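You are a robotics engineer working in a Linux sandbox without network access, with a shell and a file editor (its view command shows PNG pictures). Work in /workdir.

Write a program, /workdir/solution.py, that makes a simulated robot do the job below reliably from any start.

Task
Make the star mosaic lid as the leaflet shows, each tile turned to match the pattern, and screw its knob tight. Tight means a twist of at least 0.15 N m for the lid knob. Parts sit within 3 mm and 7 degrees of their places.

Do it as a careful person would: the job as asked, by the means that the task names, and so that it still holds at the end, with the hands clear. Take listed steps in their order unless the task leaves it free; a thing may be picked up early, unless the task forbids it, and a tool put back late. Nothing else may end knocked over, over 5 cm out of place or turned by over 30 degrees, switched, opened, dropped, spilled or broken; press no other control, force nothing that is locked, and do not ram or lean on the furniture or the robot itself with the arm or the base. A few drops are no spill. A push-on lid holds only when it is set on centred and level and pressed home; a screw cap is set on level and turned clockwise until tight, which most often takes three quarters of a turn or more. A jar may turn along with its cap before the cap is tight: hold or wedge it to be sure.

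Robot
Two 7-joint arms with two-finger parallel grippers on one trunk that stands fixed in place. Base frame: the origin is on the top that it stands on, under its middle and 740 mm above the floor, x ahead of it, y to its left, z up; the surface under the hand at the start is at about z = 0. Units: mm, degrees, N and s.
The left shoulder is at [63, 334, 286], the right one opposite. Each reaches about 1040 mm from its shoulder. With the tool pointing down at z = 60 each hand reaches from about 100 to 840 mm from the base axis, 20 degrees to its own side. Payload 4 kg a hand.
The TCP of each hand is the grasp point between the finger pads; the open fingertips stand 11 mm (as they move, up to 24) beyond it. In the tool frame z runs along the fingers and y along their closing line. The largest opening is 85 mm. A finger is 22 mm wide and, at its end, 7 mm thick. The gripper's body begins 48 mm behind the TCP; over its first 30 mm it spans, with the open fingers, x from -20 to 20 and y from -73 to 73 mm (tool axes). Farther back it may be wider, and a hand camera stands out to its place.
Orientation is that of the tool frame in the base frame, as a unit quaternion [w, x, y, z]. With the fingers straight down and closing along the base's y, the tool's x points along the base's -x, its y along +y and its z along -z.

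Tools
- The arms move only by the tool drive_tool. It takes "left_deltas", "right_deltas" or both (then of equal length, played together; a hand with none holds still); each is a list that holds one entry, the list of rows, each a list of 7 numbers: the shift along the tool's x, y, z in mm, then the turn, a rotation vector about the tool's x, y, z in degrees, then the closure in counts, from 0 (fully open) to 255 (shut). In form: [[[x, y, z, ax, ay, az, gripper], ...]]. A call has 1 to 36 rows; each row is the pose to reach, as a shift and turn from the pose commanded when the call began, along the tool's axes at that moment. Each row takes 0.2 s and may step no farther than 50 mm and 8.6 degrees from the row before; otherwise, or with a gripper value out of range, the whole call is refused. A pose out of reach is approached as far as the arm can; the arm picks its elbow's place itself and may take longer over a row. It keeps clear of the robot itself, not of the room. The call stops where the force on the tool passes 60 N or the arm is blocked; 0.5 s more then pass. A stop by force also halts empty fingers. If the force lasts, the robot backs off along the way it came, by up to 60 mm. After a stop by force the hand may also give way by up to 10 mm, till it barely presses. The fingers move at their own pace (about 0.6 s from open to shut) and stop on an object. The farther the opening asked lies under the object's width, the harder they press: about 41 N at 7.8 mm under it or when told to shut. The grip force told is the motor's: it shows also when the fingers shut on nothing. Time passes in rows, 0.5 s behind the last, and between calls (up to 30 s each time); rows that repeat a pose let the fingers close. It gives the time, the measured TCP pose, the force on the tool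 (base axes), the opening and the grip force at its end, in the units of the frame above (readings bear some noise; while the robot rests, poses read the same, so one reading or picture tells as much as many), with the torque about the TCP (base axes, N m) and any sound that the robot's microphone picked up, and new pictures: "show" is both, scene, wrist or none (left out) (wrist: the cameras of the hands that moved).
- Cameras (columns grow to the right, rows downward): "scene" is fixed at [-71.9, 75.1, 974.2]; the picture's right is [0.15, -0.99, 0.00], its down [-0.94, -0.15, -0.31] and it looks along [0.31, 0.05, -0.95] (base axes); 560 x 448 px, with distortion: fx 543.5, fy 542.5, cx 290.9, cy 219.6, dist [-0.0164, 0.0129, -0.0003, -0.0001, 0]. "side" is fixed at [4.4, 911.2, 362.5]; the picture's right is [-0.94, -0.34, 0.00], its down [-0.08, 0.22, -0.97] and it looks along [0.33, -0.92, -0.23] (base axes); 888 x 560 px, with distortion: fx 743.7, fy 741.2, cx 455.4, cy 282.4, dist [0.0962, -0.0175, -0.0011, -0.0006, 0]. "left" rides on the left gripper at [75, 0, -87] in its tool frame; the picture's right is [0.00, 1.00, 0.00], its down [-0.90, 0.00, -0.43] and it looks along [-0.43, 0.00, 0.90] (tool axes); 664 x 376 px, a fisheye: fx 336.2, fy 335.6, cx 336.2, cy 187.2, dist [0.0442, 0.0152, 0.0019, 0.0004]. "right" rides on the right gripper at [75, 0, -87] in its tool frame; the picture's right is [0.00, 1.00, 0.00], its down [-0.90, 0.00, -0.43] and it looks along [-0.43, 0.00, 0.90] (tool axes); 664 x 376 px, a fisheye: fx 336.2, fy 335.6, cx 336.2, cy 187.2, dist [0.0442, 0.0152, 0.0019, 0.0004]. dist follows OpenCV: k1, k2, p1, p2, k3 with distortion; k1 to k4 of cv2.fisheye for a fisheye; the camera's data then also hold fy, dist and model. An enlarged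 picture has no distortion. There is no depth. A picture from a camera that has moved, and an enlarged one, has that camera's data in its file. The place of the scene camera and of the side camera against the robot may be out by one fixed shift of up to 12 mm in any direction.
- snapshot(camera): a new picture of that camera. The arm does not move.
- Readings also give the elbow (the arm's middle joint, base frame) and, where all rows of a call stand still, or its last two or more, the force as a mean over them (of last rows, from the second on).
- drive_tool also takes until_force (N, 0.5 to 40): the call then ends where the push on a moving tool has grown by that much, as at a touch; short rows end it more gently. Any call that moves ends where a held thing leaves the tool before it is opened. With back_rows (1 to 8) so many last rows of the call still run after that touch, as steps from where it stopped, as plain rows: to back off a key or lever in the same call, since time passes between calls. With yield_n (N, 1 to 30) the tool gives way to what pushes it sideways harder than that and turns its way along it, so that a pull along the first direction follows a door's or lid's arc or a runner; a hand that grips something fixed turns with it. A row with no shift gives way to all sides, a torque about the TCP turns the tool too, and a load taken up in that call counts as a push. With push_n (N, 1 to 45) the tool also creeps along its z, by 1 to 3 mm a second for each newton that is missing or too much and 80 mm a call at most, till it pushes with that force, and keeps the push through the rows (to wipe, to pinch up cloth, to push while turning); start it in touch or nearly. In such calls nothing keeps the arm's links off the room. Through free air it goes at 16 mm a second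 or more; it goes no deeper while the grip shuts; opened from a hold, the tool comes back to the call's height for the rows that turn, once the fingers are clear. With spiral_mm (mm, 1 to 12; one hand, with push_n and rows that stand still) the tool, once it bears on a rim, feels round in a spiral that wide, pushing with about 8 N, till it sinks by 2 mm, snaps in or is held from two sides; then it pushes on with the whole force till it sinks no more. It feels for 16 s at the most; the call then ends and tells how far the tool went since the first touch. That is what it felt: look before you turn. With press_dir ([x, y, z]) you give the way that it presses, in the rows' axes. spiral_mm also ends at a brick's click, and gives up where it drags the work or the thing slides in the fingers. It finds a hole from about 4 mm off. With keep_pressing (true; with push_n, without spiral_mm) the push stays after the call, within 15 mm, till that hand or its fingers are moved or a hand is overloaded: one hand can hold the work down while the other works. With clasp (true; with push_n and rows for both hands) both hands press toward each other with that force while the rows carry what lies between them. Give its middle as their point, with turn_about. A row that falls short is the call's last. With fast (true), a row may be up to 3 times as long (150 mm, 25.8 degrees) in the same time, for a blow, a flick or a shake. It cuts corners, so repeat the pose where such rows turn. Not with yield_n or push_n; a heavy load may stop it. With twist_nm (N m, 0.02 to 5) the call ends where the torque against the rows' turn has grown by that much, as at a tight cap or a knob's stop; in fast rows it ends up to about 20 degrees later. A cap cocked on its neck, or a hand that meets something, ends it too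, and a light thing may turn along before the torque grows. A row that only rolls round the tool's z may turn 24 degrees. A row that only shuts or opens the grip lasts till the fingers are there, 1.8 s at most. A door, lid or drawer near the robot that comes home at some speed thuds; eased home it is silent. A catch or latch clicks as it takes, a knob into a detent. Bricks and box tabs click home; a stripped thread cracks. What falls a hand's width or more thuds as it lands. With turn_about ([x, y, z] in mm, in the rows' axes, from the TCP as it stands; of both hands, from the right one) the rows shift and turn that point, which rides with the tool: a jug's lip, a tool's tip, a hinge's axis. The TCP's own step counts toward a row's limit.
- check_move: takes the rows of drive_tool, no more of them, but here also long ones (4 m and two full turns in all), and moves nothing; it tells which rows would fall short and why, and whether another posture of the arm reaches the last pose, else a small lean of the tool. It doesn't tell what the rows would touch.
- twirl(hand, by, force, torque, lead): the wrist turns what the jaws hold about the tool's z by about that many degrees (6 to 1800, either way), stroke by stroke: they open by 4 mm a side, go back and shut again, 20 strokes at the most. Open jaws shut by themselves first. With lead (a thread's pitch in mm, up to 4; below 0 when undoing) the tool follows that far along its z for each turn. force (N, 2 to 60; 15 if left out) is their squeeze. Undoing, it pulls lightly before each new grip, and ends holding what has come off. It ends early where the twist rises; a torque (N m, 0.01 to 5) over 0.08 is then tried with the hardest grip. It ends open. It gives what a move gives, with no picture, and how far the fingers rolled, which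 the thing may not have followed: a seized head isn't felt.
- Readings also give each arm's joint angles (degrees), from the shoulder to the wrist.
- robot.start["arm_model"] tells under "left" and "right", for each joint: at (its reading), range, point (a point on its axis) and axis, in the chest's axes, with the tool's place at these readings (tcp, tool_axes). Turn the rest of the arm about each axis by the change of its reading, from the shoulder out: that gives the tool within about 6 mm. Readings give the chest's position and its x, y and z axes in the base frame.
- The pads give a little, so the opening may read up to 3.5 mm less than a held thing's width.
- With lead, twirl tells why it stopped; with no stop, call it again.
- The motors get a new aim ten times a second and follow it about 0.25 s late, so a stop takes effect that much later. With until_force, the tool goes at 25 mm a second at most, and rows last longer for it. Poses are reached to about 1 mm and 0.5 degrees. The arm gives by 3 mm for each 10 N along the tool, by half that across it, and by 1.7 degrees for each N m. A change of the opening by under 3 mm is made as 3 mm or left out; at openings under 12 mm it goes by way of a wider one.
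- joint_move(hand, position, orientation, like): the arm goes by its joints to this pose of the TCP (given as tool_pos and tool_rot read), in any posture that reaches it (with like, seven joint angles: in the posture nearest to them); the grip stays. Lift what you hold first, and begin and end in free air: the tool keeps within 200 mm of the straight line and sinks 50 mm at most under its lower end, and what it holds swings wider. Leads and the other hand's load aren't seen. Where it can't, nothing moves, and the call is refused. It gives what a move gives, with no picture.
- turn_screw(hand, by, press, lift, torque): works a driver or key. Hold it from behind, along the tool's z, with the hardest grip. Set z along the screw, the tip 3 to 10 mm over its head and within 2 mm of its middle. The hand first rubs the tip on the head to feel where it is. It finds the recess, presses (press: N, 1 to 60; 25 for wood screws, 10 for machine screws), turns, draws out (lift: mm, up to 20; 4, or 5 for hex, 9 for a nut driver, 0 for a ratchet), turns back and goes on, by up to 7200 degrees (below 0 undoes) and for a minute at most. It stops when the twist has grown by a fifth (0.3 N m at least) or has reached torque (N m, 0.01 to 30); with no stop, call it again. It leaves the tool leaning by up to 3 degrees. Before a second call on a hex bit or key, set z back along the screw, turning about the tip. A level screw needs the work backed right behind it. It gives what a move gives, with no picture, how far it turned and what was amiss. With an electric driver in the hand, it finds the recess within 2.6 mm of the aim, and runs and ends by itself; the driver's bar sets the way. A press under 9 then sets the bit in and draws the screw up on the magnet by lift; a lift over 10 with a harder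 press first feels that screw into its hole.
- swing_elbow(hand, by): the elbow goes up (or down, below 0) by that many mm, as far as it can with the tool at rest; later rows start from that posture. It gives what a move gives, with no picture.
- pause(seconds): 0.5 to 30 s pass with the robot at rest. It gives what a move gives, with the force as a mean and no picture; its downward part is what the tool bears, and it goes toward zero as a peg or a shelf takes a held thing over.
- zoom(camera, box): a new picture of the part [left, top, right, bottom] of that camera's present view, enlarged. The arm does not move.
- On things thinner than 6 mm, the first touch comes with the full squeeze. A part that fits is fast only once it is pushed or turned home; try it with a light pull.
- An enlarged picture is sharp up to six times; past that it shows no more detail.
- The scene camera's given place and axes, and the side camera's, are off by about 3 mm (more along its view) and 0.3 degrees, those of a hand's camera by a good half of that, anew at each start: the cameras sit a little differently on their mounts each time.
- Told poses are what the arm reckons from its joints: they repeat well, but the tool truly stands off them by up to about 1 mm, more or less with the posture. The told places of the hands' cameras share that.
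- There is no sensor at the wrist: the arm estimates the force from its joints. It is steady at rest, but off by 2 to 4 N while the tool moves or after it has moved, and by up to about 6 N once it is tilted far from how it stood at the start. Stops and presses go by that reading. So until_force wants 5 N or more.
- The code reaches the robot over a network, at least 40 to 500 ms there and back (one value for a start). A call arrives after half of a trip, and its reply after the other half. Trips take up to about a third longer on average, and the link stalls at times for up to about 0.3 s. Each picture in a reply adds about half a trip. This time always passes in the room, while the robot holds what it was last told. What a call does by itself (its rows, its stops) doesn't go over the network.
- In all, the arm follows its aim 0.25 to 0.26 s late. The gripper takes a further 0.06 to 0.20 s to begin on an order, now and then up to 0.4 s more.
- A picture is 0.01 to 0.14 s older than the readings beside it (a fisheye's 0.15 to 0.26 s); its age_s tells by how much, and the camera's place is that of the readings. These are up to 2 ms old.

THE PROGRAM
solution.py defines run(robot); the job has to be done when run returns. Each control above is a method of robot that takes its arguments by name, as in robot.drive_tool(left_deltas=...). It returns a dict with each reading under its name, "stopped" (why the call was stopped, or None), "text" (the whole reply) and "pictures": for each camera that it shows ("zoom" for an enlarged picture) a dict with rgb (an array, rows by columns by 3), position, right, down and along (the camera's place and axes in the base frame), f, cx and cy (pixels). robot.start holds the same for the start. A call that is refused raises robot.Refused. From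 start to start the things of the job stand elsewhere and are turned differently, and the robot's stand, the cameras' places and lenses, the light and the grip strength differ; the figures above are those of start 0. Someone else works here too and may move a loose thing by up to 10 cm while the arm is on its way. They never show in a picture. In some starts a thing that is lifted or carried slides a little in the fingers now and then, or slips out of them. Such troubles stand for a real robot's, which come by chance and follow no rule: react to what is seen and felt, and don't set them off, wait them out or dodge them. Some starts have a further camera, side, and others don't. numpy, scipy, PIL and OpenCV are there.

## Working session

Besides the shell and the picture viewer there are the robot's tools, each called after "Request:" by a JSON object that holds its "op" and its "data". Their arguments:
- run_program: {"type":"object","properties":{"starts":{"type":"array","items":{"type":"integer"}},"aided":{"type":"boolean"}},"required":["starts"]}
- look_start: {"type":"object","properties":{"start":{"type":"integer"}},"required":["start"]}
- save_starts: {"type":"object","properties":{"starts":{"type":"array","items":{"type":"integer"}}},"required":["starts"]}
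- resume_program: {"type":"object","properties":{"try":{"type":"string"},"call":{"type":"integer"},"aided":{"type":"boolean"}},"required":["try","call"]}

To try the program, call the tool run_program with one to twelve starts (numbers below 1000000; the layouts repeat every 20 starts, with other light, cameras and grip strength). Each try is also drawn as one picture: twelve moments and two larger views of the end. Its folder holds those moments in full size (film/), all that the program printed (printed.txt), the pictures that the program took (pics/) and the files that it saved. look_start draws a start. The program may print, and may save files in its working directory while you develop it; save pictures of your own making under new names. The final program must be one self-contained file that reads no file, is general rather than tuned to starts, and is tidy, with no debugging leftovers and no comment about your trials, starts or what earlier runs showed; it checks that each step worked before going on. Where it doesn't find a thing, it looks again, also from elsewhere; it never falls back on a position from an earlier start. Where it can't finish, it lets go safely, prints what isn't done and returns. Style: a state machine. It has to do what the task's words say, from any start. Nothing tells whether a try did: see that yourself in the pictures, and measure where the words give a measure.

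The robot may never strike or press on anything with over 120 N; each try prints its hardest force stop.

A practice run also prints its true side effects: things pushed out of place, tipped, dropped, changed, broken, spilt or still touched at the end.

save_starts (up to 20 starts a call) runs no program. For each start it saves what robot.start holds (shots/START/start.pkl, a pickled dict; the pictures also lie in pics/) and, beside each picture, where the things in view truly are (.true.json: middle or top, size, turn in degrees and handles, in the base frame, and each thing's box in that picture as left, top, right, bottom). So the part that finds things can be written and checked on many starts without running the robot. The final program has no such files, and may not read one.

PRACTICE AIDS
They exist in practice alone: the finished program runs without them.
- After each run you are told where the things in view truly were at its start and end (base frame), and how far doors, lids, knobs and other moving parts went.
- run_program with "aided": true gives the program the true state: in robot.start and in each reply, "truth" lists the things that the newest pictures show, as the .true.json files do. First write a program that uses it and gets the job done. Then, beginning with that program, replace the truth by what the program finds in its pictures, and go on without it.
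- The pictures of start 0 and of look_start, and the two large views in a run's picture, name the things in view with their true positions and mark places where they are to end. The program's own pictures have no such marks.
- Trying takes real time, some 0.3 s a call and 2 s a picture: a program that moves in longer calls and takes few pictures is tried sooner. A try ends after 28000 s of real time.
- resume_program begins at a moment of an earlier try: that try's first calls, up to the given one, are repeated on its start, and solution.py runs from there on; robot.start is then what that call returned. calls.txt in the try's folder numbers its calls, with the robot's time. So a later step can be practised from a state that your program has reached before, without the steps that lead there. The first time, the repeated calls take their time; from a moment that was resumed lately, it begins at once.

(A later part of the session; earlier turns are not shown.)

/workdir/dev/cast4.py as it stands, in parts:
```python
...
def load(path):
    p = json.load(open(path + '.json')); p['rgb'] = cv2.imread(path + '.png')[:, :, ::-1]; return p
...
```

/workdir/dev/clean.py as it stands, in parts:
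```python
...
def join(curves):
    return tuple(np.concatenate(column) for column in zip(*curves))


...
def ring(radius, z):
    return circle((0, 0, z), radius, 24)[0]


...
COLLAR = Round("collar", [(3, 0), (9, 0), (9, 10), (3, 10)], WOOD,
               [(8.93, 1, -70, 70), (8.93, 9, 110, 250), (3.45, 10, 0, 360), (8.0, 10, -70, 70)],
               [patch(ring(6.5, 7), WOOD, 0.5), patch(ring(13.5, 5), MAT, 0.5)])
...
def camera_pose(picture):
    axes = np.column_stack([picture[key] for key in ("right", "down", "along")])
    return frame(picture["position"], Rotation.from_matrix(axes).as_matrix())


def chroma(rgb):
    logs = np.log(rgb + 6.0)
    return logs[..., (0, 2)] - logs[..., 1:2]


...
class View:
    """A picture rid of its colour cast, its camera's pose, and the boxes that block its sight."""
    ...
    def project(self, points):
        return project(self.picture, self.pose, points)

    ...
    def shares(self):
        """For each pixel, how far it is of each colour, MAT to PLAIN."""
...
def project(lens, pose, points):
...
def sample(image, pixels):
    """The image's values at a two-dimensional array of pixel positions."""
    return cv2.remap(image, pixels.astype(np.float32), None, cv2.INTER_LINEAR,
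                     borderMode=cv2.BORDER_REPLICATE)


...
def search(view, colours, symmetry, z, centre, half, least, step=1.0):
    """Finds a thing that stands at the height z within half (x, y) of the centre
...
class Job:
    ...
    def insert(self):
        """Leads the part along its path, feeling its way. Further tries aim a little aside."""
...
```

View /workdir/pics/m.png

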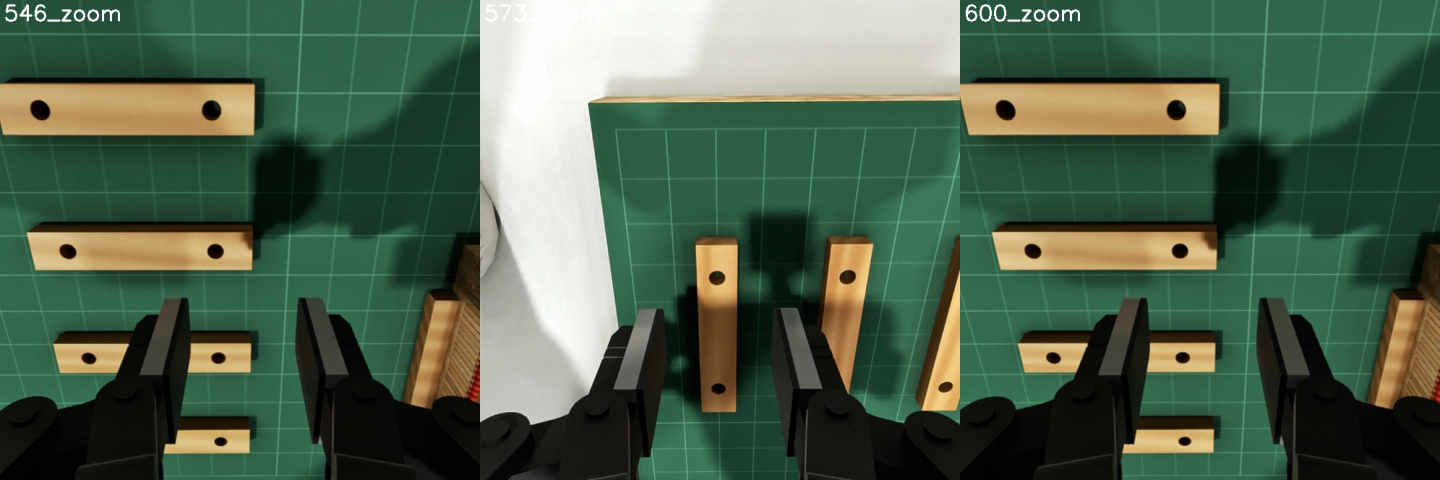

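```bash
cd /workdir && cat > dev/col1.py <<'E'
import sys, json, glob, os
sys.path.insert(0, 'dev')
from clean import *
np.set_printoptions(precision=2, suppress=True, linewidth=200)
run = 'runs/052_start715'
for n in '071_left 075_left 080_right 083_right 169_right 172_right 175_right 179_right 183_left 187_left 552_left 555_left 559_right 562_right 565_right 568_right'.split():
    p = json.load(open(f'{run}/pics/{n}.json')); p['rgb'] = cv2.imread(f'{run}/pics/{n}.png')[:, :, ::-1]
    v = View(p, camera_pose(p))
    f = search(v, COLLAR.colours, 0, 27, v.eye[:2] + (95, 0), (110, 150), 0.42, 1.5)
    f = [(m, q) for m, q in f if abs(q[:2, 3] - (272, 75)).max() > 70]
    print(n, v.cast, ' '.join(f'{m:.2f}@{q[:2, 3].round().astype(int).tolist()}' for m, q in f[:7]))
E
python3 dev/col1.py; for r in 050 051; do for d in runs/${r}_start*; do echo -n "${d#runs/} "; awk '/^SURVEY/{s=1;printf " | ";next} /^[A-Z]/{s=0} s&&/search \[.collar/{printf "%s %s %s; ", $3,$4,$5}' $d/log.txt | cut -c1-260; echo; done; done | grep . | head -30
```

```text
071_left [ 0.   -0.05] 0.65@[338, 333] 0.64@[404, 333] 0.62@[404, 231] 0.62@[338, 228] 0.59@[385, 238] 0.59@[385, 322] 0.57@[274, 333]
075_left [ 0.   -0.05] 0.66@[224, 333] 0.63@[290, 333] 0.63@[356, 331] 0.62@[356, 228] 0.62@[290, 229] 0.61@[224, 228] 0.60@[327, 237]
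080_right [ 0.   -0.05] 0.60@[346, 102] 0.57@[344, 43] 0.55@[307, 4] 0.53@[218, 226] 0.52@[292, -34] 0.51@[346, 73] 0.51@[275, 226]
083_right [ 0.   -0.05] 0.64@[414, 109] 0.63@[342, 45] 0.62@[342, 102] 0.54@[278, 226] 0.53@[336, 226] 0.51@[392, 226] 0.46@[345, -41]
169_right [ 0.   -0.05] 0.53@[345, -130] 0.53@[345, -110] 0.50@[195, -115] 0.49@[336, -181] 0.48@[275, -178] 0.46@[294, -62] 0.46@[266, -196]
172_right [ 0.   -0.05] 0.45@[276, -178] 0.43@[345, -111]
175_right [ 0.   -0.05] 0.73@[413, 108] 0.61@[303, 5] 0.55@[342, 45] 0.54@[342, 102] 0.50@[278, 225] 0.50@[392, 225] 0.49@[342, 71]
179_right [ 0.   -0.05] 0.62@[355, 133] 0.61@[247, 4] 0.54@[355, 30] 0.53@[218, 226] 0.53@[308, 4] 0.52@[356, 84] 0.51@[275, 226]
183_left [ 0.   -0.05] 0.73@[275, 238] 0.72@[275, 322] 0.65@[224, 332] 0.65@[336, 238] 0.63@[336, 322] 0.62@[224, 228] 0.51@[269, 276]
187_left [ 0.   -0.05] 0.72@[332, 238] 0.70@[332, 322] 0.65@[404, 332] 0.63@[278, 238] 0.59@[405, 230] 0.59@[386, 238] 0.59@[274, 322]
552_left [ 0.   -0.05] 0.72@[332, 238] 0.70@[391, 238] 0.69@[389, 322] 0.69@[332, 322] 0.63@[277, 238] 0.61@[275, 322] 0.51@[385, 292]
555_left [ 0.   -0.05] 0.72@[216, 321] 0.72@[274, 322] 0.72@[274, 237] 0.69@[216, 238] 0.64@[336, 238] 0.63@[336, 321] 0.51@[216, 283]
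559_right [ 0.   -0.05] 0.63@[355, 135] 0.60@[352, 11] 0.51@[249, 5] 0.51@[357, 80] 0.50@[357, 108] 0.49@[274, 225] 0.49@[357, 54]
562_right [ 0.   -0.05] 0.71@[413, 109] 0.55@[342, 45] 0.55@[342, 102] 0.52@[278, 226] 0.52@[335, 226] 0.49@[390, 226] 0.49@[342, 72]
565_right [ 0.   -0.05] 0.52@[278, 5]
568_right [ 0.   -0.05] 0.63@[245, 4]
050_start1025  | 0.63@[67, 151, 0]; 0.64@[-55, 56, 0]; 0.64@[58, 56, 0]; 0.94@[135, 34, 0]; 0.59@[27, -70, 0]; 0.63@[-54, -56, 0]; 
050_start1028  | 0.66@[66, 154, 0]; 0.64@[18, 257, 0]; 0.64@[58, 54, 0]; 0.92@[135, 35, 0]; 0.61@[29, -70, 0]; 0.64@[-55, -56, 0]; 
050_start1042  | 0.63@[67, 153, 0]; 0.63@[18, 258, 0]; 0.62@[-67, -29, 0]; 0.94@[135, 34, 0]; 0.60@[27, -69, 0]; 0.61@[-54, -57, 0];  | 0.61@[-29, -70, 0]; 0.62@[54, -56, 0]; 0.95@[135, 36, 0]; 0.64@[79, 60, 0]; 0.65@[63, 163, 0]; 0.73@[61, 163, 0]; 
050_start1049  | 0.64@[68, 154, 0]; 0.63@[-47, 154, 0]; 0.63@[58, 56, 0]; 0.93@[134, 35, 0]; 0.59@[28, -70, 0]; 0.60@[-54, -58, 0];  | 0.60@[-30, -71, 0]; 0.62@[54, -56, 0]; 0.94@[135, 35, 0]; 0.63@[78, -44, 0]; 0.72@[4, 163, 0]; 0.69@[120, 163, 0]; 
050_start1051  | 0.64@[133, 152, 0]; 0.64@[-48, 151, 0]; 0.65@[59, -55, 0]; 0.93@[134, 34, 0]; 0.63@[29, -69, 0]; 0.65@[-54, -58, 0]; 
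050_start1053  | 0.63@[132, 152, 0]; 0.63@[-48, 152, 0]; 0.63@[59, 55, 0]; 0.92@[134, 34, 0]; 0.60@[27, -71, 0]; 0.64@[-55, -58, 0]; 
050_start1058  | 0.62@[67, 153, 0]; 0.63@[83, 152, 0]; 0.64@[58, 57, 0]; 0.93@[134, 35, 0]; 0.62@[55, -56, 0]; 0.64@[-54, -57, 0];  | 0.64@[-53, -58, 0]; 0.63@[54, -56, 0]; 0.92@[136, 35, 0]; 0.62@[30, -69, 0]; 0.68@[3, 163, 0]; 0.70@[119, 248, 0]; 
050_start1092  | 0.63@[134, 153, 0]; 0.65@[-53, 54, 0]; 0.64@[59, 56, 0]; 0.92@[134, 35, 0]; 0.61@[29, -69, 0]; 0.62@[-30, -69, 0]; 
050_start1096  | 0.62@[67, 152, 0]; 0.63@[-57, 55, 0]; 0.65@[58, 56, 0]; 0.94@[135, 34, 0]; 0.64@[54, -57, 0]; 0.65@[-54, -57, 0]; 
050_start1098  | 0.62@[67, 152, 0]; 0.63@[-55, 55, 0]; 0.65@[57, -55, 0]; 0.94@[135, 34, 0]; 0.63@[53, -57, 0]; 0.65@[-55, -57, 0]; 
050_start1099  | 0.63@[2, 255, 0]; 0.63@[19, 152, 0]; 0.64@[57, -55, 0]; 0.92@[135, 34, 0]; 0.63@[29, -69, 0]; 0.66@[-54, -57, 0]; 
050_start517  | 0.64@[134, 257, 0]; 0.64@[-55, 55, 0]; 0.65@[57, -56, 0]; 0.92@[136, 34, 0]; 0.63@[27, -68, 0]; 0.65@[-54, -56, 0]; 
051_start600  | 0.63@[68, 152, 0]; 0.66@[-56, 54, 0]; 0.66@[59, -57, 0]; 0.88@[135, 35, 0]; 0.64@[53, -58, 0]; 0.67@[-54, -58, 0]; 
051_start601  | 0.65@[135, 152, 0]; 0.64@[-47, 154, 0]; 0.63@[56, -56, 0]; 0.91@[134, 34, 0]; 0.62@[28, -71, 0]; 0.64@[-55, -57, 0]; 
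051_start602  | 0.64@[67, 152, 0]; 0.64@[-48, 152, 0]; 0.63@[-67, -29, 0]; 0.93@[134, 35, 0]; 0.60@[27, -70, 0]; 0.61@[-30, -69, 0]; 
051_start603  | 0.62@[53, 56, 0]; 0.64@[-56, 54, 0]; 0.64@[58, 55, 0]; 0.93@[134, 34, 0]; 0.62@[29, -70, 0]; 0.66@[-54, -56, 0]; 
051_start604  | 0.64@[134, 153, 0]; 0.64@[-55, 55, 0]; 0.65@[-68, 28, 0]; 0.93@[134, 35, 0]; 0.59@[29, -68, 0]; 0.62@[-54, -56, 0]; 
051_start605  | 0.65@[2, 155, 0]; 0.64@[-54, 55, 0]; 0.65@[-68, 29, 0]; 0.94@[135, 34, 0]; 0.62@[28, -69, 0]; 0.63@[-54, -58, 0]; 
051_start606  | 0.64@[3, 258, 0]; 0.64@[-55, 54, 0]; 0.65@[57, -55, 0]; 0.93@[134, 35, 0]; 0.61@[54, -56, 0]; 0.65@[-53, -56, 0]; 
051_start607  | 0.65@[66, 154, 0]; 0.64@[-48, 154, 0]; 0.64@[57, -55, 0]; 0.93@[135, 34, 0]; 0.61@[29, -69, 0]; 0.64@[-54, -56, 0]; 
051_start608  | 0.64@[134, 153, 0]; 0.65@[-48, 152, 0]; 0.64@[-68, -29, 0]; 0.93@[135, 35, 0]; 0.61@[28, -70, 0]; 0.64@[-54, -56, 0]; 
051_start609  | 0.63@[132, 256, 0]; 0.64@[18, 257, 0]; 0.62@[57, 56, 0]; 0.95@[136, 34, 0]; 0.58@[27, -68, 0]; 0.59@[-30, -68, 0]; 
051_start610  | 0.65@[67, 152, 0]; 0.65@[-55, 56, 0]; 0.65@[-54, 55, 0]; 0.92@[134, 34, 0]; 0.63@[53, -56, 0]; 0.65@[-54, -56, 0]; 
051_start611  | 0.66@[4, 257, 0]; 0.64@[-54, 55, 0]; 0.64@[-67, -28, 0]; 0.93@[134, 34, 0]; 0.62@[27, -69, 0]; 0.65@[-55, -56, 0]; 
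```

View /workdir/pics/m2.png

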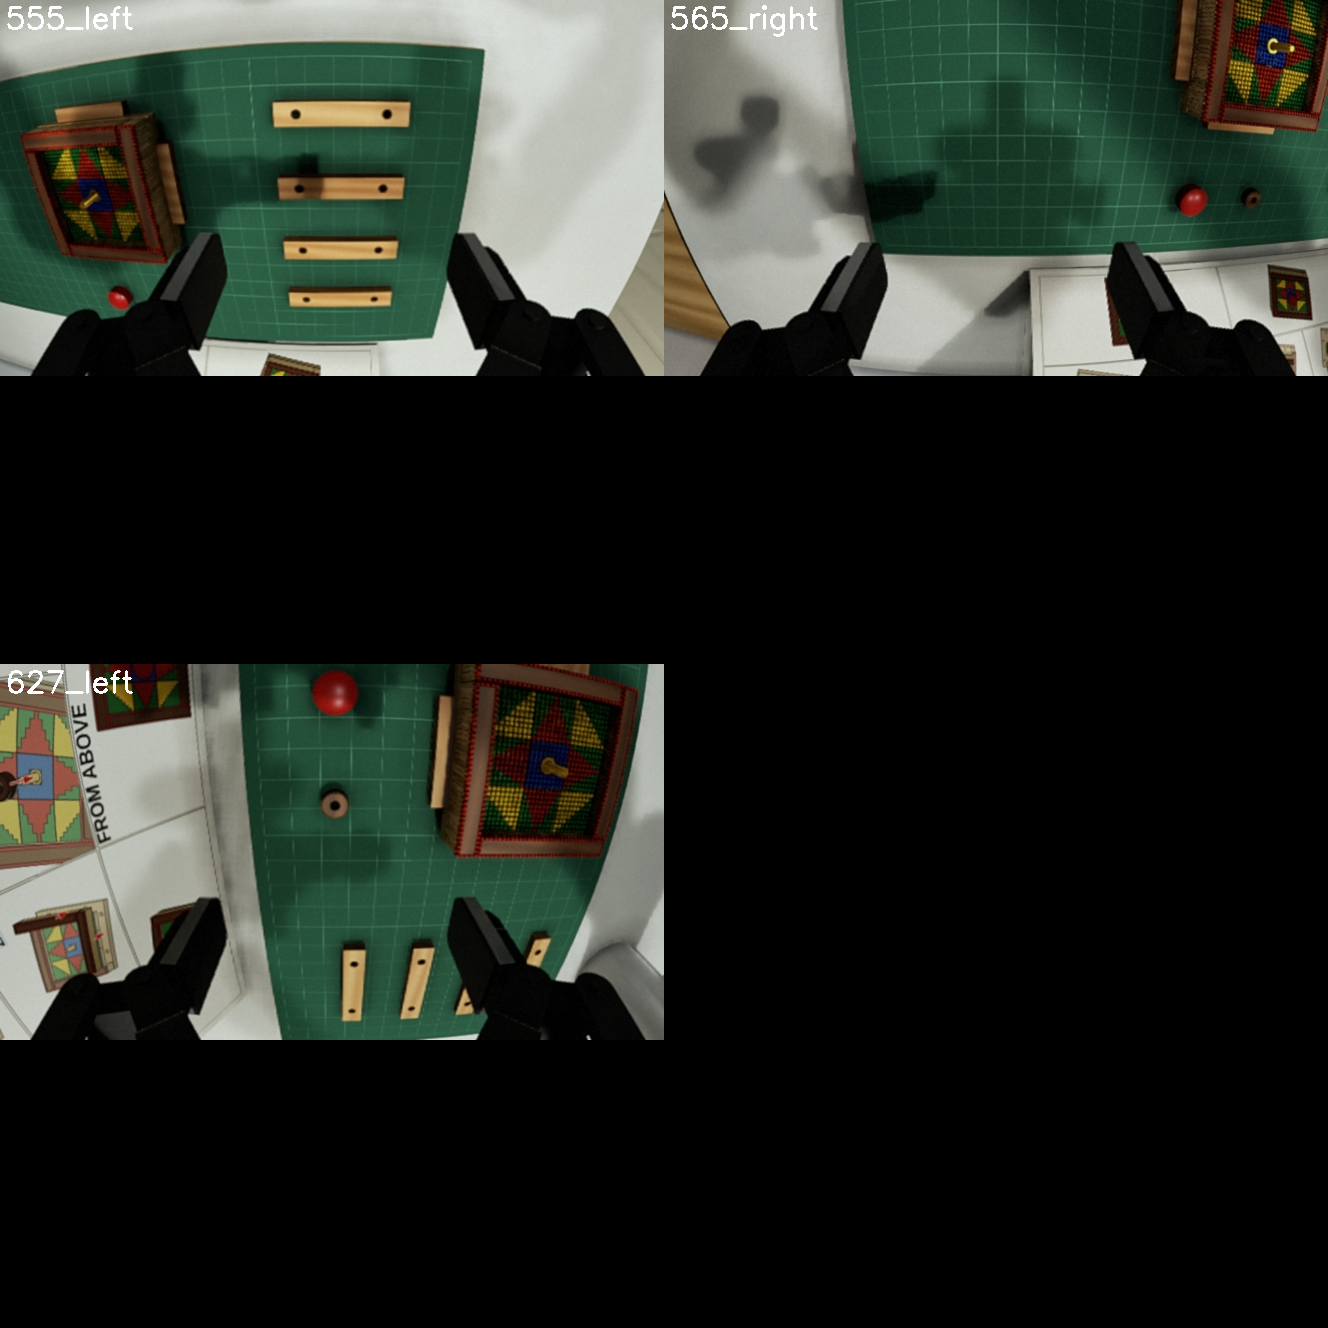

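```bash
cd /workdir && cat > dev/col2.py <<'E'
import sys, json, glob, os
sys.path.insert(0, 'dev')
from clean import *
np.set_printoptions(precision=2, suppress=True, linewidth=200)
run = 'runs/052_start715'
pal = np.array([(0, 90, 60), (0, 255, 0), (255, 0, 0), (255, 255, 0), (0, 0, 255), (220, 170, 110), (128, 128, 128)], float)
rows = []
for n in '083_right 562_right 565_right 552_left'.split():
    p = json.load(open(f'{run}/pics/{n}.json')); p['rgb'] = cv2.imread(f'{run}/pics/{n}.png')[:, :, ::-1]
    v = View(p, camera_pose(p)); u, w = v.project(np.array([407, 110, 34.])).astype(int)
    sl = np.s_[max(w - 35, 0):w + 35, max(u - 45, 0):u + 45]
    a = 255 * (p['rgb'][sl] / 255.) ** 0.6; b = v.shares()[..., :7][sl] @ pal
    rows.append(cv2.resize(np.vstack([a, b]).astype(np.uint8), (360, 560), interpolation=cv2.INTER_NEAREST))
    ring_ = sample(v.rgb, v.project(ring(6.5, 7) + (407, 110, 27))[None])[0]
    print(n, (u, w), np.median(ring_, 0), np.median(chroma(ring_), 0))
cv2.imwrite('pics/m.png', np.hstack(rows)[:, :, ::-1])
E
python3 dev/col2.py
```

```text
083_right (np.int64(381), np.int64(196)) [4.56 2.58 1.91] [ 0.33 -0.17]
562_right (np.int64(380), np.int64(196)) [6.21 4.58 2.78] [ 0.24 -0.11]
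565_right (np.int64(589), np.int64(195)) [24.98 22.25 12.35] [ 0.41 -0.4 ]
552_left (np.int64(144), np.int64(197)) [46.98 29.55 16.96] [ 0.42 -0.44]
```

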